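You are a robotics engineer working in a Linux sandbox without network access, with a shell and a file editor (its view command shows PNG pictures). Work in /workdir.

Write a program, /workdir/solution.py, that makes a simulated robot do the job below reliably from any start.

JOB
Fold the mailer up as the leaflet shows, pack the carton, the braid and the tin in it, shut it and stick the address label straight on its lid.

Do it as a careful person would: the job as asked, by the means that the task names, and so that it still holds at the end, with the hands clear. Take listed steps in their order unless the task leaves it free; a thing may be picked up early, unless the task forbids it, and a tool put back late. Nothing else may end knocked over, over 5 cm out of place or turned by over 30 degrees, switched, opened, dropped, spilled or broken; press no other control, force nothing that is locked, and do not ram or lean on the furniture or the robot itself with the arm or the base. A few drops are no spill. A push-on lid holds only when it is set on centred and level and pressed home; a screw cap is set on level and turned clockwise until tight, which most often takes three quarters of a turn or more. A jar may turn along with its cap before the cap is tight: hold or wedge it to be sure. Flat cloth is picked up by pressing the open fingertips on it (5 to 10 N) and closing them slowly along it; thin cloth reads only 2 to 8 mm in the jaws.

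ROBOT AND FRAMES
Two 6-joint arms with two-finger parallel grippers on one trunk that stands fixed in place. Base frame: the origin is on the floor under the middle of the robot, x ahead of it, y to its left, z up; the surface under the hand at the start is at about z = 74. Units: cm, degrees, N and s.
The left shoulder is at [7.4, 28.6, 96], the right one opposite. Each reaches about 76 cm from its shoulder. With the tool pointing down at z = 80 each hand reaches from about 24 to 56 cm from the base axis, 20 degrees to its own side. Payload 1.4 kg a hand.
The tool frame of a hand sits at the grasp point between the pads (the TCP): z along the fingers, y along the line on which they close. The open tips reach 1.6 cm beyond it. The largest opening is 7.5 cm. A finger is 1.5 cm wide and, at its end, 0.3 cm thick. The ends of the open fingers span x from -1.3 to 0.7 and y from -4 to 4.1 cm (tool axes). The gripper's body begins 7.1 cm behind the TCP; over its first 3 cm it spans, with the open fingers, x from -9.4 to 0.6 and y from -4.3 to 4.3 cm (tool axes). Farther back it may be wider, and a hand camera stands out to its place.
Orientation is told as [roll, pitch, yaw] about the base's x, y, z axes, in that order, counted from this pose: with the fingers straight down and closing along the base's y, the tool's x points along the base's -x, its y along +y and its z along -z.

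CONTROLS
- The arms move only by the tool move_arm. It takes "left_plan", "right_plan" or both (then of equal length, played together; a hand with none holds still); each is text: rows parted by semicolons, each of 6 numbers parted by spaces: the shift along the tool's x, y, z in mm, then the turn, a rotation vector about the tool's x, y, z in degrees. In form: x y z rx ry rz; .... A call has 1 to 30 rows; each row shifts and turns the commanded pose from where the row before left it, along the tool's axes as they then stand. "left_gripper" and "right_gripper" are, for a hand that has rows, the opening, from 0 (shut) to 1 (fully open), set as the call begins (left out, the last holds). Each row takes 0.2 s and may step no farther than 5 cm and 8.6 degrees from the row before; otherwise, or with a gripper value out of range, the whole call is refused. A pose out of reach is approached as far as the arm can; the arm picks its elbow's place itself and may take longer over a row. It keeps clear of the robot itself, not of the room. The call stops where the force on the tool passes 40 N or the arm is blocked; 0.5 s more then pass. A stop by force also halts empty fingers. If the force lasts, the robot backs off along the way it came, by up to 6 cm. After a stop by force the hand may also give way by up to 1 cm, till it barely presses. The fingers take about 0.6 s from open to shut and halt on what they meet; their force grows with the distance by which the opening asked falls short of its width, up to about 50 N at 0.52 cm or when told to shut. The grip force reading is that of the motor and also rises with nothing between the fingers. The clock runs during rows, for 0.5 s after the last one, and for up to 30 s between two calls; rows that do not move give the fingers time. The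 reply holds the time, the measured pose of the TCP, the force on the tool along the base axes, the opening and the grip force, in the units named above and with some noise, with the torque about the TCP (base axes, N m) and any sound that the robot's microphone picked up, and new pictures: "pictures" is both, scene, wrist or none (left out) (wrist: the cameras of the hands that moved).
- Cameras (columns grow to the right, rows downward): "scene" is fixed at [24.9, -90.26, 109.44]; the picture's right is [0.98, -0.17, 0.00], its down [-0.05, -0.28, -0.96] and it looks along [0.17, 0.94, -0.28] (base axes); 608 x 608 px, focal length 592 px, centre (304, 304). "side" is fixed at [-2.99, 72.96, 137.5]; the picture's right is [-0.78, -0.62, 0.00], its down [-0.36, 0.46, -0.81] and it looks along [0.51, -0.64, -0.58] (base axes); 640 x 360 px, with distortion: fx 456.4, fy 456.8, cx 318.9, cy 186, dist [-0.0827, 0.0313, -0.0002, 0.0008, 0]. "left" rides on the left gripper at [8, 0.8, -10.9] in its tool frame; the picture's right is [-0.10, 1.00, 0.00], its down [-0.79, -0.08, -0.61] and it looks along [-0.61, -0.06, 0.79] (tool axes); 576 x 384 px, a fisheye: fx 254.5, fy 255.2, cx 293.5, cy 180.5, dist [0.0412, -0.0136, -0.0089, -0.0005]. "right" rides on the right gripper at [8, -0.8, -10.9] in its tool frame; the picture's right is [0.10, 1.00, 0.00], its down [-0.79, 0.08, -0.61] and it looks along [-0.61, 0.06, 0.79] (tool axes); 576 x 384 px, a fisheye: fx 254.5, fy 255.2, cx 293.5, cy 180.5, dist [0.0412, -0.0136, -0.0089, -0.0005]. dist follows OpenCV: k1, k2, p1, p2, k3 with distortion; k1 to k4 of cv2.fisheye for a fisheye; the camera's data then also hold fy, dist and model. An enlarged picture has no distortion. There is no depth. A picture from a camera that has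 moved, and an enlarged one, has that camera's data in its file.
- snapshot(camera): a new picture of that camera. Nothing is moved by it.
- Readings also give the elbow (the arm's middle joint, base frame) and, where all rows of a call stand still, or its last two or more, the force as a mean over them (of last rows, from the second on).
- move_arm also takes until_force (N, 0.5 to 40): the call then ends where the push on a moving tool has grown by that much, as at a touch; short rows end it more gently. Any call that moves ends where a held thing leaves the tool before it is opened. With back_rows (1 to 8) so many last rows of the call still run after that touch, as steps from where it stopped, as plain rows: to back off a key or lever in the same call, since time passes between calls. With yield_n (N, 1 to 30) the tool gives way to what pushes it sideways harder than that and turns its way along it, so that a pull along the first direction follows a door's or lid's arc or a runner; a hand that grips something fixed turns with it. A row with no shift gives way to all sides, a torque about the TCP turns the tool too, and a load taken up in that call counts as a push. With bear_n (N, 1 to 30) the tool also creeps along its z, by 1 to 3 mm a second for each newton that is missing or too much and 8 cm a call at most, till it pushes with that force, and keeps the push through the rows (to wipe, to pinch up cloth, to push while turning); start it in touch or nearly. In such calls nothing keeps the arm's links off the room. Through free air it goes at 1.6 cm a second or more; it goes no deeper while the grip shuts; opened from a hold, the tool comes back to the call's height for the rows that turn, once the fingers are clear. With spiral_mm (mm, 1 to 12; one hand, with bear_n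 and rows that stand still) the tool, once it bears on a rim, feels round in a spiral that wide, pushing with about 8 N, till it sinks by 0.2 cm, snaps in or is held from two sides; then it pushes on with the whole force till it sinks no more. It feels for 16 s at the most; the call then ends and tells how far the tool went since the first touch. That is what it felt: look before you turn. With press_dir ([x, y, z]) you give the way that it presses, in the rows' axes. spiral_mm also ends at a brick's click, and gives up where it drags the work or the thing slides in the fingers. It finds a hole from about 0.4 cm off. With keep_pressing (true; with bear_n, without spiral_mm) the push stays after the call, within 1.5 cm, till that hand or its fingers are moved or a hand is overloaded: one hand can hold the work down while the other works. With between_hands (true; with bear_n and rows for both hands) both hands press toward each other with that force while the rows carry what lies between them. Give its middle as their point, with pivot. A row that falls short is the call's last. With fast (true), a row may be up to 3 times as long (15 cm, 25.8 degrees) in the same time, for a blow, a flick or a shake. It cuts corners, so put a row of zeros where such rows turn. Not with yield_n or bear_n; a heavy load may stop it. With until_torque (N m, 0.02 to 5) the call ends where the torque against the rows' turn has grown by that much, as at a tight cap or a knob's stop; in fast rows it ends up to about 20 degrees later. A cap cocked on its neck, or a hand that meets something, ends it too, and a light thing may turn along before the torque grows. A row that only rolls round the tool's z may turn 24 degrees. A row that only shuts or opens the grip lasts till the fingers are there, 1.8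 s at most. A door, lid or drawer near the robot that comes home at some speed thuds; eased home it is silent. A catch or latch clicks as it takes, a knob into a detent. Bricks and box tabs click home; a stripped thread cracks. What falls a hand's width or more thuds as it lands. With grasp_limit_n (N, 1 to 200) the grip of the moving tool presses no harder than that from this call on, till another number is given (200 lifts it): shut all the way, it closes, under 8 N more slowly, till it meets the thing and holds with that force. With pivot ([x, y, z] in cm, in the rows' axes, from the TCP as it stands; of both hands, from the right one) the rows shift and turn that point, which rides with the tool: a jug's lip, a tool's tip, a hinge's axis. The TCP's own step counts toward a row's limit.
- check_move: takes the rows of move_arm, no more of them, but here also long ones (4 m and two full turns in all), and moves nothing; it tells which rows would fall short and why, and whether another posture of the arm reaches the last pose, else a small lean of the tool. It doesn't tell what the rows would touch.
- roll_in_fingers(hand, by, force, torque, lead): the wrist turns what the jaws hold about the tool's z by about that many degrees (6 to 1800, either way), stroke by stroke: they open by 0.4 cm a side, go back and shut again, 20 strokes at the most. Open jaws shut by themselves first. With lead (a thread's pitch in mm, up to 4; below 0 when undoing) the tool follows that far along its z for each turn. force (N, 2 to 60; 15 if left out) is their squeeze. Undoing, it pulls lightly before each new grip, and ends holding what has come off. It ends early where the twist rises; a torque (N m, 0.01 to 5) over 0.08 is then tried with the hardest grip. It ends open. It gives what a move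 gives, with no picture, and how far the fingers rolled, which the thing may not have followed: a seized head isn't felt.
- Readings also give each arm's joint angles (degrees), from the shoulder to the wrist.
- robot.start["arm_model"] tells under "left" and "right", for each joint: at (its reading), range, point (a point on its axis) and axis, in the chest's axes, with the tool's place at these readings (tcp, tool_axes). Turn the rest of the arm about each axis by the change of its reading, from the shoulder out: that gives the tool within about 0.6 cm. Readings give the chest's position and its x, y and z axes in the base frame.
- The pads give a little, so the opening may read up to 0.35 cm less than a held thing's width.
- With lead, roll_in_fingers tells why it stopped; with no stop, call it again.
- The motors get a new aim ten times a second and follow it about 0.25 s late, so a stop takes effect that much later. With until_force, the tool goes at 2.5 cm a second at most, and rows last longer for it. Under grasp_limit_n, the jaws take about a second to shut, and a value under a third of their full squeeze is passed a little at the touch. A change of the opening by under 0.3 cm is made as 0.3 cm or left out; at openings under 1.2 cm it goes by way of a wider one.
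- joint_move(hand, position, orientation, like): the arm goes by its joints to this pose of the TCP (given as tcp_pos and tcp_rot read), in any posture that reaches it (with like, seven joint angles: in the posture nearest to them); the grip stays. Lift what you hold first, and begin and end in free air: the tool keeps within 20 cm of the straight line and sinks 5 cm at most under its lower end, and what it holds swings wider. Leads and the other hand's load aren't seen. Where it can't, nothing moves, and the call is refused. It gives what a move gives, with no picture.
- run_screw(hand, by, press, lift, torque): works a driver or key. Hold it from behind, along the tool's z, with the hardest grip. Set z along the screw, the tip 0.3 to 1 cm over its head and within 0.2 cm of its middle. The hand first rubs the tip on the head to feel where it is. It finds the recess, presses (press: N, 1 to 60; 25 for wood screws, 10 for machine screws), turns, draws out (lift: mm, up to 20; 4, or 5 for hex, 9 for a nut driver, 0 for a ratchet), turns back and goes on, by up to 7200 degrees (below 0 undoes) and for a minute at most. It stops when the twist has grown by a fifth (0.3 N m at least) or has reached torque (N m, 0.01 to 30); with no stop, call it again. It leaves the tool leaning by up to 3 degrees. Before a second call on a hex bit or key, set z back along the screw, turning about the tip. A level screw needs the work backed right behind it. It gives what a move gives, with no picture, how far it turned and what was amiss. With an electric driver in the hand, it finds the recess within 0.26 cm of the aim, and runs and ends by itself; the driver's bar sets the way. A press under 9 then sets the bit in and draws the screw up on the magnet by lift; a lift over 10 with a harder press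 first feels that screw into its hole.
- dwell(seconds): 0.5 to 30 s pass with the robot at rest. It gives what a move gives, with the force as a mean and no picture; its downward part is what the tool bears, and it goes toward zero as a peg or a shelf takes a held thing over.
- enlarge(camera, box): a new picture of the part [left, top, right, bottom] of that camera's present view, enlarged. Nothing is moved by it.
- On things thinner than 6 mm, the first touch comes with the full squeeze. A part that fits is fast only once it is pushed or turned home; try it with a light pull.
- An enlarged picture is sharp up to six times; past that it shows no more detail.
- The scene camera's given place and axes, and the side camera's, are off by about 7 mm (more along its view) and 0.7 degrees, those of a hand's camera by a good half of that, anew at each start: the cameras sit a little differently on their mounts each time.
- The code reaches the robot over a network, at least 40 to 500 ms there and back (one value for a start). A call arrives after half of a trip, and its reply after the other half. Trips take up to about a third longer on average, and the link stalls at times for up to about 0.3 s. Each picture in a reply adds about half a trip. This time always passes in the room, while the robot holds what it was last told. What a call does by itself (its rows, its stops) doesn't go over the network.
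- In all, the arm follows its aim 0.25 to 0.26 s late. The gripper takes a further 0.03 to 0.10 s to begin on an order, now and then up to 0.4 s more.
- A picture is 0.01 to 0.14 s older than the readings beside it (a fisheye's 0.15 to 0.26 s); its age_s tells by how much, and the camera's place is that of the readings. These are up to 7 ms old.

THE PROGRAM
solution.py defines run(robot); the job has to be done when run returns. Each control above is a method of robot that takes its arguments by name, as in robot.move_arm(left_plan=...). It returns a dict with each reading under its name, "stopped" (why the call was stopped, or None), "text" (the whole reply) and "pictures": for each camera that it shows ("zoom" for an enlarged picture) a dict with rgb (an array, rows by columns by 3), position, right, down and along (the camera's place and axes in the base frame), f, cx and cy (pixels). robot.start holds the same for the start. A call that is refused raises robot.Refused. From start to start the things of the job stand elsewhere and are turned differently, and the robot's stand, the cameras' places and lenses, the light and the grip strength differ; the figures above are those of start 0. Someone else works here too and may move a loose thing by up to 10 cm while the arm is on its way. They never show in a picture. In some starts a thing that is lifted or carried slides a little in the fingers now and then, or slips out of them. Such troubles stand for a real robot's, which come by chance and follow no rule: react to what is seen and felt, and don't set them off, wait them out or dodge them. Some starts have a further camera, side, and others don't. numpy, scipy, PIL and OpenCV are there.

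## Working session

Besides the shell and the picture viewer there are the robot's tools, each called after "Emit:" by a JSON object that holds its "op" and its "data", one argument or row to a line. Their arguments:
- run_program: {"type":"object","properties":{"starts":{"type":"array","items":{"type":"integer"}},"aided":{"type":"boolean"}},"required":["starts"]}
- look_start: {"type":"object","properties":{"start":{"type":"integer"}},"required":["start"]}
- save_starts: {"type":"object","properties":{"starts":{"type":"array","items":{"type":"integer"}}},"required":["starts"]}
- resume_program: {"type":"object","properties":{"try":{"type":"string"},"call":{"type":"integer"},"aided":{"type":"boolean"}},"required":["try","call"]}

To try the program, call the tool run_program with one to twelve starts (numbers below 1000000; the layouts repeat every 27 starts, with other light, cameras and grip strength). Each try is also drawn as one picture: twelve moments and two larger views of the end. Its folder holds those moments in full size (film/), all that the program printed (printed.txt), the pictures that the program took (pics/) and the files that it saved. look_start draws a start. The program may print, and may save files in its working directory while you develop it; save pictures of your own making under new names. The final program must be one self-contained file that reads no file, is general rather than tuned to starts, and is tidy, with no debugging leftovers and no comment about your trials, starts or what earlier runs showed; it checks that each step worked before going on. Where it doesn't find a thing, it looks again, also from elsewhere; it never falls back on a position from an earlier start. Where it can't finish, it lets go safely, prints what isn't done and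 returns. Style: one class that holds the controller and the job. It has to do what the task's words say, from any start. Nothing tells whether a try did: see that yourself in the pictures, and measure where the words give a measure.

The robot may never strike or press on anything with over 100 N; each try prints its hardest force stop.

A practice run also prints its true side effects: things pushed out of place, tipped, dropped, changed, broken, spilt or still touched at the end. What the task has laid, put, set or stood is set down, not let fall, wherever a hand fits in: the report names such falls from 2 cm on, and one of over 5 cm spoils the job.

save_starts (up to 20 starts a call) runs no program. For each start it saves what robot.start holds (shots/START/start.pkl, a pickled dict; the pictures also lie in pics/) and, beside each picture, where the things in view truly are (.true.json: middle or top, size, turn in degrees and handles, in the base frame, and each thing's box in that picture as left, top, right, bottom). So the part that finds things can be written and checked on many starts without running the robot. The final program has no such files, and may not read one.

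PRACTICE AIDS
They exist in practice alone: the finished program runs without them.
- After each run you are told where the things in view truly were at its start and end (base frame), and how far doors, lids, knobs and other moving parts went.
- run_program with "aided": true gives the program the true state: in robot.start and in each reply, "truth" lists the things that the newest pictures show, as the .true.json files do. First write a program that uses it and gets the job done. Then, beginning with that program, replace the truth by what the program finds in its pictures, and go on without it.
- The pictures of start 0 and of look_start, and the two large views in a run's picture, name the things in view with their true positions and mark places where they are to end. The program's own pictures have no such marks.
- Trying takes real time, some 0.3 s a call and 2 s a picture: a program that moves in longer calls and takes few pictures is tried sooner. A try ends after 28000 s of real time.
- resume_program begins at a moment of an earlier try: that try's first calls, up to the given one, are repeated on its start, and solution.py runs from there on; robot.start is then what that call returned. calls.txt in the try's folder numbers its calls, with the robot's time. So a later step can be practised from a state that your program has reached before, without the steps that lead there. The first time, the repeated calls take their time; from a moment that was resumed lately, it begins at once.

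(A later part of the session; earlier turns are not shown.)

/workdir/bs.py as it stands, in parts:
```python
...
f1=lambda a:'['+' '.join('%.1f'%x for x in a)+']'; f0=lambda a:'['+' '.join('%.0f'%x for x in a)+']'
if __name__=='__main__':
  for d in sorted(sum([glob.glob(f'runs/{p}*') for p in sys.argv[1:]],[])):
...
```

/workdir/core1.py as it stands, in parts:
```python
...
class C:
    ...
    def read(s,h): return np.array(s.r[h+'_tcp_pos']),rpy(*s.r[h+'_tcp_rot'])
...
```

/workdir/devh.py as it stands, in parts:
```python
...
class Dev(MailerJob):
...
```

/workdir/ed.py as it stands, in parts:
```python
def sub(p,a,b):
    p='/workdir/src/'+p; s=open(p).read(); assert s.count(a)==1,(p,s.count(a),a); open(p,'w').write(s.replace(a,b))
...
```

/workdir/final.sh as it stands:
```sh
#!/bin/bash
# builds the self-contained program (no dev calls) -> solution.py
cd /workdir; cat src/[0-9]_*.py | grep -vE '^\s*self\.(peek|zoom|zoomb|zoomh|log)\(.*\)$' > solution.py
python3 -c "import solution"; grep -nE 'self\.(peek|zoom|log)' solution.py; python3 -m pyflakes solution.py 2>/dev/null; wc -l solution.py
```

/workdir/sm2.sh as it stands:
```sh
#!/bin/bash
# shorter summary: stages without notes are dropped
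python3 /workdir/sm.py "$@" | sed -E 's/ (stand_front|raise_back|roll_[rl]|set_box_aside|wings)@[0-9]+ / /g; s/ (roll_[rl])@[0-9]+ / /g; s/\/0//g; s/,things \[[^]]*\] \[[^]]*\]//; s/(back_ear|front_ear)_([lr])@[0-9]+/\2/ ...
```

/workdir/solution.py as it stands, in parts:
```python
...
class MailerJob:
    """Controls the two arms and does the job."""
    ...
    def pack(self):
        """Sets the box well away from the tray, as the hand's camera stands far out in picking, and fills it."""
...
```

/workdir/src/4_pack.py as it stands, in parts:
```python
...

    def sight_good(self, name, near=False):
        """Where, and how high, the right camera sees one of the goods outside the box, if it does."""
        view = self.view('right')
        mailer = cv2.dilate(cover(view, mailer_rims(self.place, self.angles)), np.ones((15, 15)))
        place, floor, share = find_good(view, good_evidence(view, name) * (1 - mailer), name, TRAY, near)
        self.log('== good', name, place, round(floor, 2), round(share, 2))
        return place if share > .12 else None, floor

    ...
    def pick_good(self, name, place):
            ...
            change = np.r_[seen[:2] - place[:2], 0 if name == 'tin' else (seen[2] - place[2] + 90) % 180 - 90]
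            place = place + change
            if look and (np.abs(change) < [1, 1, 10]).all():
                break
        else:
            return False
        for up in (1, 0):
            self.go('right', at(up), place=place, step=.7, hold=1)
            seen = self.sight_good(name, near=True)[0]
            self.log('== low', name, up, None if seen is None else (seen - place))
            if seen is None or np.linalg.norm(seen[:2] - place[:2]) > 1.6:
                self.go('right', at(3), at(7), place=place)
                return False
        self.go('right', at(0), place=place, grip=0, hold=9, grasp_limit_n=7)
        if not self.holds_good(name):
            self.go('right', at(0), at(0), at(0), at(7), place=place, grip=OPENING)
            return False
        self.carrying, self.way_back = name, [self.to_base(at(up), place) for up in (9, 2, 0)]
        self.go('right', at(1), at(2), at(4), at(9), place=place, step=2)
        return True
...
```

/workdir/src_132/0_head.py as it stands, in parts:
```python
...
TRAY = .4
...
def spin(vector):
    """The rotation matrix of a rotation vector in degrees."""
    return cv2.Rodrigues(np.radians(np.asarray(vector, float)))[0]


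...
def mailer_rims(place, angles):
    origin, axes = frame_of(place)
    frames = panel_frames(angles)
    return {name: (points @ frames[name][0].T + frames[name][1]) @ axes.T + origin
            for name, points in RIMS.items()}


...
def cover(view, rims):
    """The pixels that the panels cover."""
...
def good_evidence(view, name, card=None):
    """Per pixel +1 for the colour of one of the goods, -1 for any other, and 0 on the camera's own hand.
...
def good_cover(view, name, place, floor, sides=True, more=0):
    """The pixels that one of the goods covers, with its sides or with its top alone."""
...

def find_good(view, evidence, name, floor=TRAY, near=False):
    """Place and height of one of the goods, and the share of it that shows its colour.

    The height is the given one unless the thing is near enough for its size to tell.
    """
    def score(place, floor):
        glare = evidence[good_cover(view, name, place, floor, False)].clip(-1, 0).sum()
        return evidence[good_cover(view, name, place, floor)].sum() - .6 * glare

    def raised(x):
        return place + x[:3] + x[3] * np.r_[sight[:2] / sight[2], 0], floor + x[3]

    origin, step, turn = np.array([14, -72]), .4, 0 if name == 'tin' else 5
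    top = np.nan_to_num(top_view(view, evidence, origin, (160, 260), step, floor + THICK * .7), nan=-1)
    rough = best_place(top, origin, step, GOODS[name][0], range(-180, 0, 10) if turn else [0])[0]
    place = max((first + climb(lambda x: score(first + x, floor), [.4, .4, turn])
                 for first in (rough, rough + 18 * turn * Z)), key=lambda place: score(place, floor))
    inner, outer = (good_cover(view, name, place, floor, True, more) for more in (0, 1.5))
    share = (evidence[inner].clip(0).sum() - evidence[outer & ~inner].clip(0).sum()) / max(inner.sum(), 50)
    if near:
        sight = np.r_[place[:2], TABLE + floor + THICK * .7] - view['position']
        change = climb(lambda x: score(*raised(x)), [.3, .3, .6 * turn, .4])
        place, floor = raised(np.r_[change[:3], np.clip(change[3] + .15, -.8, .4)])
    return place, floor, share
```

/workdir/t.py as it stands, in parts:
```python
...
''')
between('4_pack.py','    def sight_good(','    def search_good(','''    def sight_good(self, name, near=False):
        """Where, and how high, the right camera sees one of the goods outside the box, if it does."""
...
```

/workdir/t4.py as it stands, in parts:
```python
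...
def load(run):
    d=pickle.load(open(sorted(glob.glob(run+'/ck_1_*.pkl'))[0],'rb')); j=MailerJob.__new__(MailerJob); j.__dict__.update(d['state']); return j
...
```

Emit:
{"op": "run_program", "data": {
  "starts": [1063,1064],
  "aided": true
}}

```text
start 1063: the program ran to its end; ended at 847 s after 419 calls; force stops 0; side effects: none; picture: runs/138_start1063/film.png
truly, at the start (base frame, cm): mailer middle [45.7, 12.0, 74.1], turned -77.0 degrees; carton middle [45.9, -23.8, 75.2], turned -96.0 degrees; mailer inside top [46.1, 12.1, 74.3], turned -77.0 degrees; braid middle [54.0, -25.1, 75.2], turned -103.0 degrees; tin middle [62.2, -26.5, 75.2], turned -91.0 degrees; address label middle [49.6, 46.2, 81.5], turned -121.0 degrees; mailer front wall middle [37.2, 10.0, 74.1], turned to 0.0 degrees (shut 90.0, open 0.0); mailer left front ear middle [34.7, 21.0, 74.1], turned to -0.0 degrees (shut 90.0, open 0.0); mailer right front ear middle [39.9, -0.9, 74.1], turned to -0.0 degrees (shut 90.0, open 0.0); mailer left outer wall middle [42.7, 24.7, 74.1], turned to -0.0 degrees (shut 90.0, open 0.0); mailer left wall top middle [41.8, 28.5, 74.1], turned to 0.0 degrees (shut 90.0, open 0.0); mailer right outer wall middle [48.7, -0.6, 74.1], turned to -0.0 degrees (shut 90.0, open 0.0); mailer back wall middle [54.3, 14.0, 74.1], turned to -0.0 degrees (shut 90.0, open 0.0); mailer left inner wall middle [40.9, 32.3, 74.1], turned to 0.0 degrees (shut 90.0, open 0.0); mailer right wall top middle [49.6, -4.5, 74.1], turned to 0.0 degrees (shut 90.0, open 0.0); mailer left back ear middle [51.6, 25.0, 74.1], turned to 0.0 degrees (shut 90.0, open 0.0)
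truly, at the end (base frame, cm): mailer middle [44.9, 4.2, 74.1], turned -102.0 degrees; carton middle [46.0, 6.9, 75.1], turned 167.0 degrees; mailer inside top [45.3, 4.1, 74.3], turned -102.0 degrees; braid middle [44.6, 1.0, 75.1], turned 167.0 degrees; tin middle [46.3, 6.7, 76.7], turned -114.0 degrees; address label middle [44.7, 2.1, 81.4], turned -102.0 degrees; mailer right wall top middle [43.0, -4.6, 81.4], turned to 91.9 degrees (shut 90.0, open 0.0); mailer right front ear middle [40.2, -4.0, 77.7], turned to 89.9 degrees (shut 90.0, open 0.0); mailer right lid wing middle [43.5, -3.3, 78.6], turned to 103.0 degrees (shut 90.0, open 0.0); mailer right outer wall middle [42.9, -5.0, 77.8], turned to 89.6 degrees (shut 90.0, open 0.0); mailer right inner wall middle [43.1, -4.3, 77.9], turned to 87.5 degrees (shut 90.0, open 0.0); mailer right back ear middle [45.7, -5.2, 77.6], turned to 89.6 degrees (shut 90.0, open 0.0); mailer left wall top middle [46.9, 13.0, 81.5], turned to 86.8 degrees (shut 90.0, open 0.0); mailer lid middle [45.0, 4.2, 81.2], turned to 91.5 degrees (shut 90.0, open 0.0); mailer left outer wall middle [47.0, 13.3, 77.8], turned to 89.6 degrees (shut 90.0, open 0.0); mailer left front ear middle [44.0, 13.6, 77.7], turned to 89.9 degrees (shut 90.0, open 0.0)
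truly, parts that move: mailer front wall turns from 90 (shut) to 0 (open) degrees: 0 at the start, -0.1 to 148.4 on the way, 89.3 at the end; mailer left front ear turns from 90 (shut) to 0 (open) degrees: -0 at the start, -33.1 to 172 on the way, 89.9 at the end; mailer right front ear turns from 90 (shut) to 0 (open) degrees: -0 at the start, -33.1 to 172 on the way, 89.9 at the end; mailer left outer wall turns from 90 (shut) to 0 (open) degrees: -0 at the start, -0 to 90.4 on the way, 89.6 at the end; mailer left wall top turns from 90 (shut) to 0 (open) degrees: 0 at the start, 0 to 99 on the way, 86.8 at the end; mailer right outer wall turns from 90 (shut) to 0 (open) degrees: -0 at the start, -0 to 90.4 on the way, 89.6 at the end; mailer back wall turns from 90 (shut) to 0 (open) degrees: -0 at the start, -0 to 91.1 on the way, 91 at the end; mailer left inner wall turns from 90 (shut) to 0 (open) degrees: 0 at the start, 0 to 110.6 on the way, 92.7 at the end

start 1064: the program ran to its end; ended at 745 s after 448 calls; force stops 0; side effects: none; picture: runs/138_start1064/film.png
truly, at the start (base frame, cm): mailer middle [42.0, -1.5, 74.1], turned -145.0 degrees; carton middle [36.0, -42.5, 75.2], turned -90.0 degrees; mailer inside top [42.2, -1.8, 74.3], turned -145.0 degrees; braid middle [44.2, -43.0, 75.2], turned -97.0 degrees; tin middle [52.5, -43.5, 75.2], turned -85.0 degrees; address label middle [48.8, 30.5, 81.5], turned -83.0 degrees; label feeder middle [52.8, 31.0, 77.7], turned -83.0 degrees; order tray middle [44.2, -43.0, 74.6], turned -93.0 degrees; mailer left front ear middle [46.2, 12.1, 74.1], turned to -0.0 degrees (shut 90.0, open 0.0); mailer front wall middle [36.9, 5.7, 74.1], turned to 0.0 degrees (shut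 90.0, open 0.0)
truly, at the end (base frame, cm): mailer middle [41.8, -5.5, 74.1], turned -89.0 degrees; carton middle [42.9, -2.5, 75.1], turned 1.0 degrees; mailer inside top [42.2, -5.5, 74.3], turned -89.0 degrees; braid middle [41.9, -8.6, 75.1], turned 0.0 degrees; tin middle [42.2, -2.7, 76.7], turned -55.0 degrees; address label middle [42.0, -7.5, 81.4], turned -90.0 degrees; mailer right wall top middle [41.9, -14.5, 81.4], turned to 91.4 degrees (shut 90.0, open 0.0); mailer right front ear middle [39.0, -14.6, 77.7], turned to 89.5 degrees (shut 90.0, open 0.0); mailer right lid wing middle [42.1, -13.1, 78.6], turned to 102.8 degrees (shut 90.0, open 0.0); mailer right outer wall middle [41.9, -14.9, 77.8], turned to 89.6 degrees (shut 90.0, open 0.0); mailer right inner wall middle [41.9, -14.2, 77.9], turned to 88.0 degrees (shut 90.0, open 0.0); mailer right back ear middle [44.7, -14.5, 77.6], turned to 89.5 degrees (shut 90.0, open 0.0); mailer left wall top middle [41.7, 3.5, 81.4], turned to 93.3 degrees (shut 90.0, open 0.0); mailer lid middle [41.8, -5.5, 81.2], turned to 91.5 degrees (shut 90.0, open 0.0); mailer left outer wall middle [41.7, 3.8, 77.8], turned to 89.6 degrees (shut 90.0, open 0.0); mailer left front ear middle [38.8, 3.5, 77.7], turned to 89.5 degrees (shut 90.0, open 0.0)
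truly, parts that move: mailer left front ear turns from 90 (shut) to 0 (open) degrees: -0 at the start, -26.1 to 172 on the way, 89.5 at the end; mailer front wall turns from 90 (shut) to 0 (open) degrees: 0 at the start, 0 to 146 on the way, 89.3 at the end; mailer right lid wing turns from 90 (shut) to 0 (open) degrees: 0 at the start, 0 to 172 on the way, 102.8 at the end; mailer right back ear turns from 90 (shut) to 0 (open) degrees: 0 at the start, 0 to 172 on the way, 89.5 at the end; mailer right wall top turns from 90 (shut) to 0 (open) degrees: -0 at the start, -0 to 98.2 on the way, 91.4 at the end; mailer right inner wall turns from 90 (shut) to 0 (open) degrees: -0 at the start, -0 to 110 on the way, 88 at the end; mailer right outer wall turns from 90 (shut) to 0 (open) degrees: -0 at the start, -0 to 90.4 on the way, 89.6 at the end; mailer lid turns from 90 (shut) to 0 (open) degrees: -0 at the start, -0.7 to 91.5 on the way, 91.5 at the end
```

```bash
cd /workdir && ./final.sh; ./sm2.sh 2; for d in $(ls -d runs/138*); do echo $d; grep "== low\|short\|ERR" $d/log.txt | cut -c1-250; done
```

```text
1919 solution.py
# 138_start1063 edge 33 square_up@11:(39 9.5 -90 0) r:bite True,94/93 l:bite True,93/94 stand_front@76:bite True,148,89 l:pinch 0.59,91/96 r:pinch 0.58,96/96 raise_back@132:30,65,87 lock_r@165:99,70,click change_hands@190:(38.5 -0.5 -90 0.03) lock_l@214:99,69,click pack@239:box [ 39.  12. -88.],c9,c8,c7,c4,low carton 1 [ 0.33 -0.29 -6.78],c3(-0.4),low carton 0 [  -1.3     0.93 -164.88],IN(-3.8 1.0 2 0.9),b7,b8(-0.4),b7(-0.4),b6,low braid 1 [-0.29 -0.47  0.15],b5,low braid 0 [-0.38 -0.6  -0.35],IN(2.1 0.8 2 0.6),t8,t9(-0.2),t5(-0.4),t3(-0.4),low tin 1 [   0.27    0.23 -280.  ],t3(-0.4),low tin 0 [   0.16    0.33 -280.  ],IN(-3.9 1.2 0.9) make_room_for_lid@316:box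 [ 42.   4. -92.] fold_tuck@346:tuck99/108,tuck99/108 shut_lid@354:lid87/60 stick_label@372:L10,L10,plan(1.1 0 45 1),L10,L10,held(-0.1 -0.2 0.98),stuck(0.9 0.90) END 419 real 1013
  off [ 0.   0.1 -0. ]
# 138_start1064 edge 28 square_up@11:(39 -0.5 -90 0) r:bite True,90/91 l:bite True,89/90 stand_front@105:bite True,146,87 l:pinch 0.6,97/95 r:pinch 0.62,103/96 raise_back@159:31,67,87 lock_r@192:98,70,click change_hands@215:(38.5 0 -82.5 0) lock_l@239:99,70,click pack@261:box [ 38.95  -0.09 -83.36],c8,c9,c8,c5,low carton 1 [  0.13  -0.03 180.86],c4,low carton 0 [  0.3   -0.11 182.04],STOP281r,trouble,IN(-12.5 4.4 75 0.0),c8,c6(0.1),c4,c3,low carton 1 [ 0.16 -0.35 -4.18],c3(-0.1),low carton 0 [ 1.23  0.02 10.74],IN(-3.6 1.3 1 0.9),b8,b9(0.1),b8(0.0),b8,low braid 1 [   0.06   -0.2  -360.39],b8,low braid 0 [   0.05   -0.16 -180.65],IN(2.7 0.4 2 0.7),t9,t9,t7,t5,low tin 1 [  -0.01    0.   -240.  ],t5,low tin 0 [  -0.04   -0.02 -240.  ],IN(-3.3 0.8 0.9) make_room_for_lid@356:box [ 40.5  -6.  -96. ] fold_tuck@386:tuck110/108,tuck110/108 shut_lid@394:lid87/60 stick_label@410:L10,L10,plan(-0.5 0 45 -1),held(-0.4 -0.1 0.98),stuck(-0.3 1.00) END 448 real 928
  off [-0.1 -0.  -0.1]
runs/138_start1063
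== low carton 1 [ 0.33 -0.29 -6.78]
== low carton 0 [  -1.3     0.93 -164.88]
== low braid 1 [-0.29 -0.47  0.15]
== low braid 0 [-0.38 -0.6  -0.35]
== low tin 1 [   0.27    0.23 -280.  ]
== low tin 0 [   0.16    0.33 -280.  ]
runs/138_start1064
== low carton 1 [  0.13  -0.03 180.86]
== low carton 0 [  0.3   -0.11 182.04]
== low carton 1 [ 0.16 -0.35 -4.18]
== low carton 0 [ 1.23  0.02 10.74]
== low braid 1 [   0.06   -0.2  -360.39]
== low braid 0 [   0.05   -0.16 -180.65]
== low tin 1 [  -0.01    0.   -240.  ]
== low tin 0 [  -0.04   -0.02 -240.  ]
```

```bash
cd /workdir && cat > lowv.py <<'E'
import sys,pickle,re,cv2,numpy as np
exec(open('src/0_head.py').read())
def lowviews(run):
    kept=pickle.load(open(f'runs/{run}/kept.pkl','rb')); L=open(f'runs/{run}/log.txt').read().split('\n')
    out=[];call=None
    for l in L:
        m=re.match(r'   T (\d+)',l)
        if m: call=int(m[1])
        if l.startswith('== low'):
            v=[k for k in kept if k['call']==call][0]; out.append((l,v))
    return out
if __name__=='__main__':
    ims=[]
    for run in sys.argv[1:]:
        for l,v in lowviews(run):
            if ' 0 [' not in l and 'carton' not in l: continue
            im=cv2.cvtColor(np.uint8(255*(v['rgb']/255.)**.75),cv2.COLOR_RGB2BGR)[:300,100:480].copy()
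            cv2.putText(im,l[7:],(3,290),0,.45,(0,255,255),1); ims.append(im)
    while len(ims)%4: ims.append(ims[0]*0)
    cv2.imwrite('v/m.png',np.vstack([np.hstack(ims[i:i+4]) for i in range(0,len(ims),4)]))
E
python3 lowv.py 138_start1063 138_start1064; grep -n -B3 -A3 "== low carton 0" runs/138*/log.txt | cut -c1-200; grep -n "def own_hand" -A14 src/0_head.py
```

```text
runs/138_start1063/log.txt-369-255 r t 485.9 aim [35.86  5.18  0.8 ] err [-0.11 -0.16  0.21] rot [-0.  -0.  -0.3] F [ 1. -0.  1.] g 6.59 0.0  
runs/138_start1063/log.txt-370-   T 256 lbe=89.5 lfe=89.5 liw=92.6 low=89.6 lwt=86.9 rbe=89.5 [[39.3, 12.0, 74.1], -88.0, 0]
runs/138_start1063/log.txt-371-== good carton [  44.36  -22.23 -170.6 ] -0.4 0.29
runs/138_start1063/log.txt:372:== low carton 0 [  -1.3     0.93 -164.88]
runs/138_start1063/log.txt-373-257 r t 491.0 aim [35.86  5.18  0.8 ] err [-0.13 -0.06  0.14] rot [-0.3  0.  -0.2] F [-0. -4.  0.] g 4.75 6.7  
runs/138_start1063/log.txt-374-258 r t 493.1 aim [35.86  5.18  9.8 ] err [-0.01 -0.14 -0.14] rot [-0.4 -0.1 -0.3] F [ 0.  1. -3.] g 4.75 7.3  
runs/138_start1063/log.txt-375-259 r t 497.6 aim [24.  -1.2 10.7] err [-0.09 -0.29 -0.18] rot [-1.   0.1  0.3] F [-2.  4. -1.] g 4.75 7.1  
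--
runs/138_start1064/log.txt-423-277 r t 435.0 aim [42.24 -8.73  1.05] err [-0.05  0.    0.19] rot [0.2 0.2 0.2] F [-1. -1.  2.] g 6.6 0.1  
runs/138_start1064/log.txt-424-   T 278 lbe=89.5 lfe=89.5 liw=86.1 low=89.6 lwt=93.3 [[39.0, 0.3, 74.1], -83.0, 0]
runs/138_start1064/log.txt-425-== good carton [ 36.04 -42.92   1.01] 0.55 0.37
runs/138_start1064/log.txt:426:== low carton 0 [  0.3   -0.11 182.04]
runs/138_start1064/log.txt-427-279 r t 439.2 aim [42.24 -8.73  1.05] err [-0.03 -0.07  0.1 ] rot [0.  0.2 0.1] F [-0. -1.  3.] g 4.76 7.4  
runs/138_start1064/log.txt-428-280 r t 441.0 aim [42.24 -8.73 10.05] err [-0.04 -0.14  0.03] rot [0.1 0.2 0.2] F [ 0.  3. -1.] g 4.76 7.7  
runs/138_start1064/log.txt-429-281 r t 444.8 aim [24.  -1.2 10.7] err [ 4.17 -1.36 -0.57] rot [ -4.8   2.5 -25.1] F [1. 1. 1.] g 2.81 0.1 stopped in row 14 (right hand): the held thing left the tool 
--
runs/138_start1064/log.txt-450-295 r t 466.2 aim [30.42 -3.89  1.  ] err [-0.09 -0.08  0.09] rot [ 0.2  0.2 -0.3] F [ 1. -1.  2.] g 6.47 0.0  
runs/138_start1064/log.txt-451-   T 296 lfe=89.5 low=89.6 lwt=93.3 rbe=89.5 rfe=89.5 riw=86.6 row=89.6 rwt=92.8 [[39.0, 0.3, 74.1], -83.0, 0]
runs/138_start1064/log.txt-452-== good carton [  40.38  -30.37 -121.01] -0.05 0.32
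runs/138_start1064/log.txt:453:== low carton 0 [ 1.23  0.02 10.74]
runs/138_start1064/log.txt-454-297 r t 470.4 aim [30.42 -3.89  1.  ] err [-0.06  0.    0.07] rot [ 0.2  0.1 -0.2] F [-0.  0.  0.] g 4.73 8.9  
runs/138_start1064/log.txt-455-298 r t 472.2 aim [30.42 -3.89 10.  ] err [ 0.01 -0.27 -0.11] rot [-0.3  0.1 -0.4] F [-0.  2. -2.] g 4.73 8.8  
runs/138_start1064/log.txt-456-299 r t 474.4 aim [24.  -1.2 10.7] err [ 0.07 -0.26 -0.11] rot [-0.4 -0.1 -0.8] F [-1.  2. -1.] g 4.73 8.8  
366:def own_hand(view):
367-    """The pixels in which a hand camera sees its own gripper."""
368-    tcp, axes = view['tool']
369-    mask = np.zeros(view['light'].shape, np.uint8)
370-    finger = np.array([(.7, 0, TIP), (-.6, 0, TIP), (.7, .6, 0), (-9.4, 0, -5.2), (-9.4, 1.5, -6.3), (.7, 2.3, -5.3),
371-                       (.7, 0, -6.3)]) + V * view['gap'] / 2
372-    palm = np.array([(x, y, z) for x in (.7, -9.4) for y in (-6, 0, 6) for z in (-6.3, -12)])
373-    for part in (finger, finger * [1, -1, 1], palm):
374-        cv2.fillConvexPoly(mask, cv2.convexHull(project(view, tcp + part @ axes.T).astype(np.int32)), 1)
375-    return cv2.dilate(mask, np.ones((13, 13))) > 0
376-
377-
378-def off_table(view):
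379-    """The pixels whose line of sight passes down on the robot's side of the table's plain top."""
380-    rows, columns = np.indices(view['light'].shape)
```

View /workdir/v/m.png

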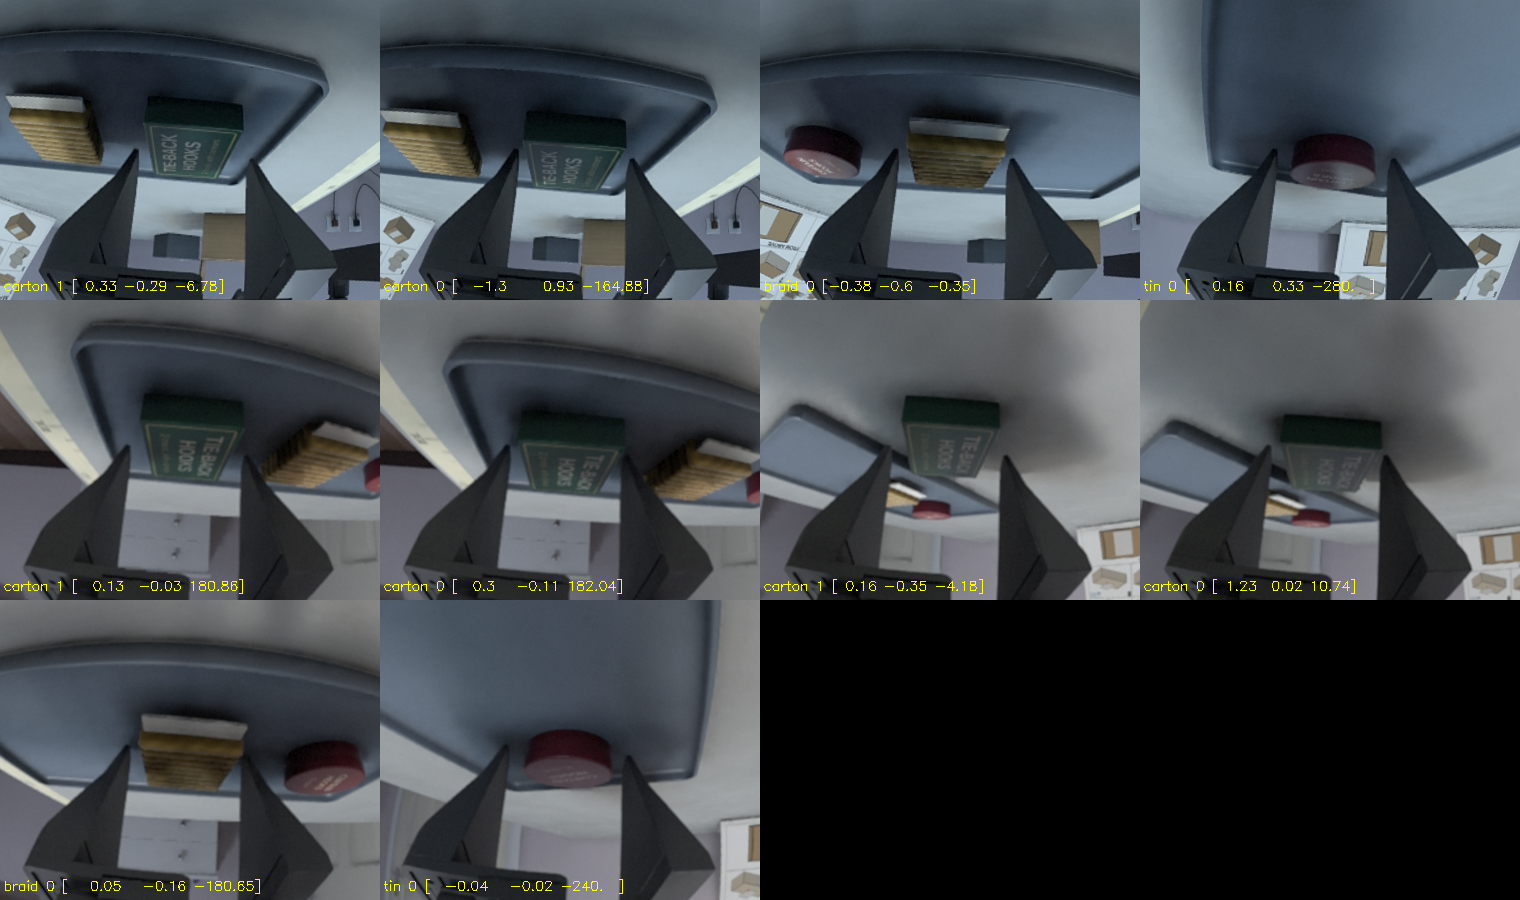

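```bash
cd /workdir && grep -n "def make_view" -A16 src/0_head.py; cat > lowt.py <<'E'
import sys,pickle,re,cv2,numpy as np
exec(open('src/0_head.py').read())
np.set_printoptions(precision=1,suppress=True,linewidth=200)
def arr(s): return np.array([float(x) for x in s.split()])
def cases(run):
    kept=pickle.load(open(f'runs/{run}/kept.pkl','rb')); goods=[]
    for l in open(f'runs/{run}/log.txt'):
        m=re.match(r'   T (\d+)',l)
        if m: call=int(m[1])
        m=re.match(r'== good (\w+) \[(.*)\] (\S+)',l)
        if m: goods.append((arr(m[2]),float(m[3])))
        m=re.match(r'== low (\w+) (\d) \[(.*)\]',l)
        if m:
            v=[k for k in kept if k['call']==call][0]; v['light']=v['rgb'][...,0]; v['rgb']=np.float32(v['rgb'])
            yield m[1],int(m[2]),v,goods[-1][0]-arr(m[3]),goods[-2-(m[2]=='0')][1]
def off(view,ev,name,place,floor):
    def bounds(mask):
        rows, columns = np.nonzero(mask)
        return np.r_[np.percentile(columns, (2, 98)), np.percentile(rows, 2)]
    expected=good_cover(view,name,place,floor); seen=ev&good_cover(view,name,place,floor,True,5)
    if seen.sum()<.1*expected.sum(): return np.array([99.,99,99]),seen.sum()/expected.sum()
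    return bounds(seen)-bounds(expected),seen.sum()/expected.sum()
for run in sys.argv[1:]:
    for name,up,v,place,floor in cases(run):
        ev=good_evidence(v,name)>0
        o,s=off(v,ev,name,place,floor)
        print(name,up,o,round(s,2),'|',*[np.array([np.abs(off(v,ev,name,place+spin(Z*(place[2]+a))@U*d,floor)[0]).max() for a in range(0,360,45)]).astype(int) for d in (2,3)])
E
python3 lowt.py 138_start1063 138_start1064
```

```text
233:def make_view(picture):
234-    """A picture with its camera's axes as a matrix, its brightness and its likeness to brown card."""
235-    rgb = cv2.GaussianBlur(picture['rgb'].astype(np.float32), (0, 0), .7)
236-    return dict(picture, rgb=rgb, position=np.array(picture['position'], float),
237-                axes=np.array([picture[k] for k in ('right', 'down', 'along')], float),
238-                light=rgb.mean(-1), brown=(rgb[..., 0] - rgb[..., 2]) / (rgb.sum(-1) + 60))
239-
240-
241-def nudged(view, change):
242-    """The view with its camera shifted and turned."""
243-    return dict(view, position=view['position'] + change[:3], axes=view['axes'] @ spin(change[3:6]).T)
244-
245-
246-def cover(view, rims):
247-    """The pixels that the panels cover."""
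248-    mask = np.zeros(view['light'].shape, np.uint8)
249-    for points in rims.values():
carton 1 [1.  2.1 1. ] 0.69 | [47 52 19 25 35 32 27 44] [54 52 24 35 50 51 43 38]
carton 0 [1. 3. 3.] 0.57 | [50 55 16 26 36 33 29 46] [58 55 23 37 51 53 44 41]
braid 1 [2. 3. 5.] 0.85 | [39 31 12 22 32 30 27 31] [54 44 19 32 47 48 39 47]
braid 0 [2. 1. 9.] 0.8 | [38 31  9 23 34 33 29 32] [56 44 14 33 49 51 41 50]
tin 1 [3. 0. 2.] 0.46 | [34 26 15 19 30 28 24 29] [50 36 21 29 45 44 37 43]
tin 0 [5. 1. 4.] 0.47 | [37 27 12 18 30 28 24 32] [52 36 18 28 45 45 37 46]
carton 1 [0. 3. 5.] 0.72 | [43 35 17 27 38 33 33 32] [57 49 25 38 52 53 50 51]
carton 0 [-1.  3.  4.] 0.6 | [44 35 16 29 39 34 31 34] [60 50 24 40 52 55 48 53]
carton 1 [2. 3. 2.] 0.35 | [42 34 20 25 36 33 29 34] [58 47 26 37 52 53 46 53]
carton 0 [0. 1. 5.] 0.36 | [42 33 15 28 39 36 31 35] [60 47 23 39 55 57 47 54]
braid 1 [1. 3. 8.] 0.89 | [41 33 10 25 36 31 31 32] [55 46 18 36 49 49 44 49]
braid 0 [ 1.  0. 11.] 0.84 | [39 31  8 26 37 35 33 33] [57 44 13 38 54 55 46 52]
tin 1 [ 0. -2.  5.] 0.62 | [33 24 14 23 33 32 28 27] [49 36 21 33 49 48 42 42]
tin 0 [ 0. -1.  5.] 0.53 | [33 26 12 24 34 32 27 28] [49 38 19 34 49 49 41 43]
```

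```bash
cd /workdir && python3 - <<'E'
from ed import *
sub('0_head.py', """def find_good(view, evidence, name, floor=TRAY, near=False):
""", '''def good_lies_at(view, evidence, name, place, floor):
    """Whether one of the goods is at a place between the jaws; its top glares there, so only its near end counts."""
    def bounds(mask):
        rows, columns = np.nonzero(mask)
        return np.r_[np.percentile(columns, (2, 98)), np.percentile(rows, (2, 60))]

    expected = good_cover(view, name, place, floor)
    seen = (evidence > 0) & good_cover(view, name, place, floor, True, 5)
    seen[int(bounds(expected)[3]):] = False
    return seen.sum() > .08 * expected.sum() and np.abs(bounds(seen) - bounds(expected))[:3].max() < 22


def find_good(view, evidence, name, floor=TRAY, near=False):
''')
sub('4_pack.py', '''    def sight_good(self, name, near=False):
        """Where, and how high, the right camera sees one of the goods outside the box, if it does."""
        view = self.view('right')
        mailer = cv2.dilate(cover(view, mailer_rims(self.place, self.angles)), np.ones((15, 15)))
        place, floor, share = find_good(view, good_evidence(view, name) * (1 - mailer), name, TRAY, near)
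''', '''    def view_good(self, name):
        """A view of the right camera, and its evidence of one of the goods outside the box."""
        view = self.view('right')
        mailer = cv2.dilate(cover(view, mailer_rims(self.place, self.angles)), np.ones((15, 15)))
        return view, good_evidence(view, name) * (1 - mailer)

    def sight_good(self, name, near=False):
        """Where, and how high, the right camera sees one of the goods outside the box, if it does."""
        place, floor, share = find_good(*self.view_good(name), name, TRAY, near)
''')
sub('4_pack.py', """            seen = self.sight_good(name, near=True)[0]
            self.log('== low', name, up, None if seen is None else (seen - place))
            if seen is None or np.linalg.norm(seen[:2] - place[:2]) > 1.6:
""", """            there = good_lies_at(*self.view_good(name), name, place, floor)
            self.log('== low', name, up, there, place, floor)
            if not there:
""")
s=open('lowt.py').read()
s=s[:s.index('def off')]+'''
for run in sys.argv[1:]:
    for name,up,v,place,floor in cases(run):
        ev=good_evidence(v,name)
        print(name,up,good_lies_at(v,ev,name,place,floor),'|',*[''.join('.X'[not good_lies_at(v,ev,name,place+spin(Z*(place[2]+a))@U*d,floor)] for a in range(0,360,30)) for d in (.5,1,1.5,2,3,4,6,10)])
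'''
open('lowt.py','w').write(s)
E
python3 lowt.py 138_start1063 138_start1064; awk 'length>120' src/*.py; sed -n '/def pick_good/,/def set_good_down/p' src/4_pack.py
```

```text
carton 1 True | ............ XX.........X XXX..XXX..XX XXX..XXXXXXX XXXXXXXXXXXX XXXXXXXXXXXX XXX.XXXXXXXX X.X.XXXXXXXX
carton 0 True | X........... XXX........X XXX..XXX..XX XXX..XXXXXXX XXXXXXXXXXXX XXX.XXXXXXXX XXX.XXXXXXXX .XX.XXXXXXXX
braid 1 True | ............ XX.......... XX....XX...X XXX..XXX.XXX XXX.XXXXXXXX XXX.XXXXXXXX XXX.XXXXXXXX XXX.XXXXXXXX
braid 0 True | ............ X........... XX...XXX...X XXX..XXXXXXX XXX.XXXXXXXX XXX.XXXXXXXX XXX.XXXXXXXX XXX.XXXXXXXX
tin 1 True | ............ ............ XX....XX...X XX...XXXXXXX XXX..XXXXXXX XXX.XXXXXXXX XXX..XXXXXXX XXXXXXXXXXXX
tin 0 True | ............ X..........X XX....XX..XX XX...XXXXXXX XXX..XXXXXXX XXX.XXXXXXXX XXX..XXXXXXX XXXXXXXXXXXX
carton 1 True | ............ XX.......... XXX..XXX.XXX XXX..XXXXXXX XXXXXXXXXXXX XXXXXXXXXXXX XXX.XXXXXXXX XXX.XXXXXXXX
carton 0 True | ............ XX....X..... XXX..XXX.XXX XXX.XXXXXXXX XXXXXXXXXXXX XXXXXXXXXXXX XXX.XXXXXXXX XXX.XXXXXXXX
carton 1 True | ............ X........... XX...XXX.X.X XXX..XXXXXXX XXXXXXXXXXXX XXXXXXXXXXXX XXXXXXXXXXXX XXXXXXXXXXXX
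carton 0 True | ............ ............ XX...XXXXXXX XXX..XXXXXXX XXXXXXXXXXXX XXXXXXXXXXXX XXXXXXXXXXXX XXXXXXXXXXXX
braid 1 True | ............ XX.......... XXX..XXX.X.X XXX..XXXXXXX XXX.XXXXXXXX XXX.XXXXXXXX XXX.XXXXXXXX XXX.XXXXXXXX
braid 0 True | ............ ............ XX...XXX.XXX XXX..XXXXXXX XXX.XXXXXXXX XXX.XXXXXXXX XXX.XXXXXXXX XXX.XXXXXXXX
tin 1 True | ............ ............ X.....XXX..X XX...XXXXXXX XXX.XXXXXXXX XXX.XXXXXXXX XXX.XXXXXXXX XXXXXXXXXXXX
tin 0 True | ............ ............ X....XXXX..X XX...XXXXXXX XXX.XXXXXXXX XXX.XXXXXXXX XXX.XXXXXXXX XXXXXXXXXXXX
    def pick_good(self, name, place):
        """Closes in on one of the goods, looking again on the way, and lifts it; tells whether that worked."""
        def ease(place):
            turn = np.linalg.norm(spin_of(self.aim['right'][1].T @ self.to_base(self.on_good(0, 0, 0), place)[1]))
            room = min(self.room_from_box(self.to_base(self.on_good(0, 0, z), place)) for z in (0, 9))
            return min(6, room + 1, self.leeway('right', [self.on_good(0, 0, z) for z in (0, 4)], place)) - .01 * turn

        def at(up):
            tcp, axes, _ = self.on_good(0, 0, floor + up)
            return self.hover('right', tcp + TIP * axes[:, 2], axes, place)

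        floor = TRAY
        for look, up in enumerate((7, 3.2, 3.2, 3.2, 3.2)):
            place = max((place + turn * Z for turn in range(0, 360, 20 if name == 'tin' else 180)), key=ease)
            self.drive({'right': self.swing('right', at(up), place)}, {'right': GOODS[name][0][0] + 1.8})
            seen, floor = self.sight_good(name, near=True)
            if seen is None:
                return False
            change = np.r_[seen[:2] - place[:2], 0 if name == 'tin' else (seen[2] - place[2] + 90) % 180 - 90]
            place = place + change
            if look and (np.abs(change) < [1, 1, 10]).all():
                break
        else:
            return False
        for up in (1, 0):
            self.go('right', at(up), place=place, step=.7, hold=1)
            there = good_lies_at(*self.view_good(name), name, place, floor)
            self.log('== low', name, up, there, place, floor)
            if not there:
                self.go('right', at(3), at(7), place=place)
                return False
        self.go('right', at(0), place=place, grip=0, hold=9, grasp_limit_n=7)
        if not self.holds_good(name):
            self.go('right', at(0), at(0), at(0), at(7), place=place, grip=OPENING)
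            return False
        self.carrying, self.way_back = name, [self.to_base(at(up), place) for up in (9, 2, 0)]
        self.go('right', at(1), at(2), at(4), at(9), place=place, step=2)
        return True

    def set_good_down(self, name, u, floor):
```

```bash
cd /workdir && python3 - <<'E'
from ed import *
sub('0_head.py', "good_cover(view, name, place, floor, True, 5)", "good_cover(view, name, place, floor, True, 8)")
sub('0_head.py', "[:3].max() < 22", "[:3].max() < 25")
E
python3 lowt.py 138_start1063 138_start1064; grep -n "^== pack\|^== make_room" runs/138*/log.txt runs/132*/log.txt
cat > exp.py <<'E'
_drive = Dev.drive
def fooled(job):
    """the second near look of each good is made to report it 4 cm off, and the check after it to agree"""
    real = MailerJob.sight_good; st = {}
    def sight(self, name, near=False):
        p, f = real(self, name, near)
        st[name] = st.get(name, 0) + 1
        if near and st[name] in (2, 3) and p is not None:
            p = p + {'carton': (-3.2, 0, 0), 'braid': (0, 4, 0), 'tin': (2.5, -2.5, 0)}[name]
        return p, f
    Dev.sight_good = sight
E
./b.sh "$(sed 's/pack;.*/x;/' stages1.txt | sed 's/x;$/pack/')"; python3 - <<'E'
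s=open('/workdir/solution.py').read()
s=s.replace("'pack']","'fooled(job) or job.pack()']")
open('/workdir/solution.py','w').write(s)
E
tail -c 200 solution.py
```

```text
carton 1 False | XXXXXXXXXXXX XXXXXX.XXXXX XXXXXXXXXXXX XXXX.XXXXXXX XXXXXXXXXXXX XXXXXXXXXXXX XXXXXXXXXXXX .XX.XXXXXXXX
carton 0 False | XXXXXXXXXXXX XXXXXXXXXXXX XXXXXXXXXXXX XXXX.XXXXXXX XXXXXXXXXXXX XXXXXXXXXXXX XXXXXXXXXXXX .XX.XXXXXXXX
braid 1 True | ............ ............ XX....X....X XXX..XXX.X.X XXX..XXXXXXX XXXXXXXXXXXX XXXXXXXXXXXX XXX.XXXXXXXX
braid 0 True | ............ ............ XX....X....X XXX..XXX.XXX XXX..XXXXXXX XXX.XXXXXXXX XXX.XXXXXXXX XXX.XXXXXXXX
tin 1 True | ............ ............ X..........X XX....XXX.XX XXX..XXXXXXX XXXXXXXXXXXX XXXXXXXXXXXX XXXXXXXXXXXX
tin 0 True | ............ ............ X......X..XX XX....XXX.XX XXX..XXXXXXX XXX.XXXXXXXX XXX.XXXXXXXX XXXXXXXXXXXX
carton 1 True | ............ ............ XX...XXX...X XXX..XXXXXXX XXXXXXXXXXXX XXXXXXXXXXXX XXXXXXXXXXXX XXX.XXXXXXXX
carton 0 True | ............ ............ XX...XXX...X XXX..XXXXXXX XXXXXXXXXXXX XXXXXXXXXXXX XXXXXXXXXXXX XXX.XXXXXXXX
carton 1 True | ............ ............ XX....XX...X XXX..XXXXXXX XXXXXXXXXXXX XXXXXXXXXXXX XXXXXXXXXXXX XXXXXXXXXXXX
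carton 0 True | ............ ............ XX...XXX...X XXX..XXXXXXX XXX.XXXXXXXX XXXXXXXXXXXX XXXXXXXXXXXX XXXXXXXXXXXX
braid 1 True | ............ ............ XX....X....X XXX..XXX.XXX XXX.XXXXXXXX XXXXXXXXXXXX XXXXXXXXXXXX XXX.XXXXXXXX
braid 0 True | ............ ............ XX...XXX.X.X XXX..XXXXXXX XXX.XXXXXXXX XXX.XXXXXXXX XXXXXXXXXXXX XXX.XXXXXXXX
tin 1 True | ............ ............ X.....XX...X XX...XXXXXXX XXX..XXXXXXX XXXXXXXXXXXX XXXXXXXXXXXX XXXXXXXXXXXX
tin 0 True | ............ ............ X.....XX...X XX...XXXXXXX XXX.XXXXXXXX XXXXXXXXXXXX XXXXXXXXXXXX XXXXXXXXXXXX
runs/138_start1063/log.txt:344:== pack from call 239 real 577
runs/138_start1063/log.txt:455:== make_room_for_lid from call 316 real 708
runs/138_start1064/log.txt:398:== pack from call 261 real 538
runs/138_start1064/log.txt:536:== make_room_for_lid from call 356 real 674
runs/132_start1038/log.txt:341:== pack from call 236 real 595
runs/132_start1038/log.txt:431:== make_room_for_lid from call 304 real 715
runs/132_start1043/log.txt:352:== pack from call 240 real 628
runs/132_start1043/log.txt:442:== make_room_for_lid from call 308 real 757
runs/132_start1048/log.txt:360:== pack from call 247 real 597
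runs/132_start1048/log.txt:450:== make_room_for_lid from call 315 real 715
runs/132_start1055/log.txt:358:== pack from call 247 real 666
runs/132_start1055/log.txt:467:== make_room_for_lid from call 329 real 817
runs/132_start1062/log.txt:356:== pack from call 244 real 588
runs/132_start1062/log.txt:446:== make_room_for_lid from call 312 real 702
"job.crease_front_ear('right')", 'raise_back_wall', "job.roll_side('right')", "job.lock_side('right')", 'change_hands', "job.roll_side('left')", "job.lock_side('left')", 'fooled(job) or job.pack()'])
```

Emit:
{"op": "resume_program", "data": {
  "try": "138_start1063",
  "call": 239,
  "aided": true
}}

```text
start 1063: the program ran to its end; ended at 562 s after 62 calls; force stops 0; side effects: none; picture: runs/139_start1063/film.png
truly, at the start (base frame, cm): mailer middle [45.7, 12.0, 74.1], turned -77.0 degrees; carton middle [45.9, -23.8, 75.2], turned -96.0 degrees; mailer inside top [46.1, 12.1, 74.3], turned -77.0 degrees; braid middle [54.0, -25.1, 75.2], turned -103.0 degrees; tin middle [62.2, -26.5, 75.2], turned -91.0 degrees; address label middle [49.6, 46.2, 81.5], turned -121.0 degrees; mailer front wall middle [37.2, 10.0, 74.1], turned to 0.0 degrees (shut 90.0, open 0.0); mailer left front ear middle [34.7, 21.0, 74.1], turned to -0.0 degrees (shut 90.0, open 0.0); mailer right front ear middle [39.9, -0.9, 74.1], turned to -0.0 degrees (shut 90.0, open 0.0); mailer left outer wall middle [42.7, 24.7, 74.1], turned to -0.0 degrees (shut 90.0, open 0.0); mailer left wall top middle [41.8, 28.5, 74.1], turned to 0.0 degrees (shut 90.0, open 0.0); mailer right outer wall middle [48.7, -0.6, 74.1], turned to -0.0 degrees (shut 90.0, open 0.0); mailer back wall middle [54.3, 14.0, 74.1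], turned to -0.0 degrees (shut 90.0, open 0.0); mailer left inner wall middle [40.9, 32.3, 74.1], turned to 0.0 degrees (shut 90.0, open 0.0); mailer right wall top middle [49.6, -4.5, 74.1], turned to 0.0 degrees (shut 90.0, open 0.0); mailer left back ear middle [51.6, 25.0, 74.1], turned to 0.0 degrees (shut 90.0, open 0.0)
truly, at the end (base frame, cm): mailer middle [39.3, 12.0, 74.1], turned -88.0 degrees; carton middle [45.9, -23.8, 75.2], turned -96.0 degrees; mailer inside top [39.7, 12.0, 74.3], turned -88.0 degrees; braid middle [54.0, -25.1, 75.2], turned -103.0 degrees; tin middle [62.2, -26.5, 75.2], turned -91.0 degrees; address label middle [49.6, 46.2, 81.5], turned -121.0 degrees; order tray middle [54.0, -25.1, 74.6], turned -99.0 degrees; mailer left lid wing middle [44.2, 23.1, 86.3], turned to 0.2 degrees (shut 90.0, open 0.0); mailer left wall top middle [38.9, 21.0, 81.5], turned to 86.9 degrees (shut 90.0, open 0.0); mailer left front ear middle [36.0, 20.9, 77.7], turned to 89.5 degrees (shut 90.0, open 0.0); mailer left outer wall middle [38.9, 21.4, 77.8], turned to 89.6 degrees (shut 90.0, open 0.0); mailer left inner wall middle [38.9, 20.6, 77.9], turned to 92.6 degrees (shut 90.0, open 0.0); mailer left back ear middle [41.8, 21.1, 77.7], turned to 89.5 degrees (shut 90.0, open 0.0); label feeder middle [53.1, 44.1, 77.7], turned -121.0 degrees; mailer right lid wing middle [45.0, 1.3, 86.3], turned to 0.3 degrees (shut 90.0, open 0.0); mailer right wall top middle [39.6, 3.0, 81.4], turned to 93.1 degrees (shut 90.0, open 0.0)
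truly, parts that move: mailer front wall turns from 90 (shut) to 0 (open) degrees: 0 at the start, -0.1 to 148.4 on the way, 89.2 at the end; mailer left front ear turns from 90 (shut) to 0 (open) degrees: -0 at the start, -33.1 to 172 on the way, 89.5 at the end; mailer right front ear turns from 90 (shut) to 0 (open) degrees: -0 at the start, -33.1 to 172 on the way, 89.5 at the end; mailer left outer wall turns from 90 (shut) to 0 (open) degrees: -0 at the start, -0 to 90.4 on the way, 89.6 at the end; mailer left wall top turns from 90 (shut) to 0 (open) degrees: 0 at the start, 0 to 99 on the way, 86.9 at the end; mailer right outer wall turns from 90 (shut) to 0 (open) degrees: -0 at the start, -0 to 90.4 on the way, 89.6 at the end; mailer back wall turns from 90 (shut) to 0 (open) degrees: -0 at the start, -0 to 89.1 on the way, 89.1 at the end; mailer left inner wall turns from 90 (shut) to 0 (open) degrees: 0 at the start, 0 to 110.6 on the way, 92.6 at the end
```

```bash
cd /workdir && : > exp.py; ./final.sh; grep -v "^   T" runs/139*/log.txt | cut -c1-170 | grep -B2 "== low\|ERR\|inside" | head -90
```

```text
1935 solution.py
== good carton [  45.89  -22.87 -187.39] 0.25 0.41
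253 r t 483.4 aim [35.46  2.09  1.95] err [-0.11 -0.1   0.2 ] rot [0.  0.3 0.1] F [2. 0. 6.] g 6.59 0.0  
== low carton 1 False [ 42.69 -22.87  -7.39] 0.254
--
== good carton [  45.71  -22.98 -185.99] 0.05 0.69
262 r t 498.5 aim [35.68  5.1   1.75] err [-0.24 -0.28  0.24] rot [-0.  -0.1 -0.4] F [1. 1. 2.] g 6.59 0.1  
== low carton 1 False [ 45.71 -22.98  -5.99] 0.050000000000000044
--
== good carton [  45.7  -22.9 -185.9] 0.05 0.67
271 r t 513.6 aim [35.61  5.1   1.75] err [-0.11 -0.06  0.17] rot [-0.1 -0.2 -0.4] F [ 1. -1.  2.] g 6.59 0.0  
== low carton 1 False [ 45.7 -22.9  -5.9] 0.050000000000000044
--
== good carton [  45.61  -23.27 -185.75] 0.35 0.68
280 r t 529.1 aim [35.97  4.99  2.05] err [-0.12 -0.09  0.11] rot [-0.5  0.  -0.6] F [-0. -4.  1.] g 6.59 0.0  
== low carton 1 False [ 45.61 -23.27  -5.75] 0.35
--
== good carton [ 45.69 -23.14  -7.5 ] 0.1 0.68
289 r t 544.3 aim [35.84  5.08  1.8 ] err [-0.19 -0.04  0.04] rot [-0.3 -0.  -0.1] F [ 0. -4.  1.] g 6.59 0.0  
== low carton 1 False [ 45.69 -23.14  -7.5 ] 0.10199999999999998
--
== good carton [ 45.66 -22.87  -5.72] -0.05 0.63
298 r t 559.2 aim [35.57  5.06  1.65] err [-0.15 -0.    0.15] rot [ 0.1 -0.2 -0.5] F [0. 0. 1.] g 6.59 0.2  
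== low carton 1 False [ 45.66 -22.87  -5.72] -0.050000000000000044
300 r t 561.2 aim [35.57  5.06  7.65] err [-0.12 -0.22 -0.24] rot [-0.2 -0.3 -0.4] F [ 0.  0. -2.] g 6.59 0.1  
ERR Trouble('the carton could not be packed') pack:1647 pack_good:1640
```

```bash
cd /workdir && cat > /tmp/e.py <<'E'
import sys
sys.argv=['x']
exec(open('lowt.py').read())
ims=[]
for run in ('138_start1063','138_start1064'):
  for name,up,v,place,floor in cases(run):
    if up: continue
    ev=good_evidence(v,name)>0
    im=cv2.cvtColor(np.uint8(255*(v['rgb']/255.)**.75),cv2.COLOR_RGB2BGR); im[ev]=im[ev]//2+np.uint8([0,0,127])
    for more,c in ((0,(0,255,255)),(8,(255,255,0))):
        cs=cv2.findContours(np.uint8(good_cover(v,name,place,floor,True,more)),0,1)[0]; cv2.drawContours(im,cs,-1,c,1)
    ims.append(im[:300,60:520])
while len(ims)%3: ims.append(ims[0]*0)
cv2.imwrite('v/m.png',np.vstack([np.hstack(ims[i:i+3]) for i in range(0,len(ims),3)]))
E
python3 /tmp/e.py
```

```text
(no output)
```

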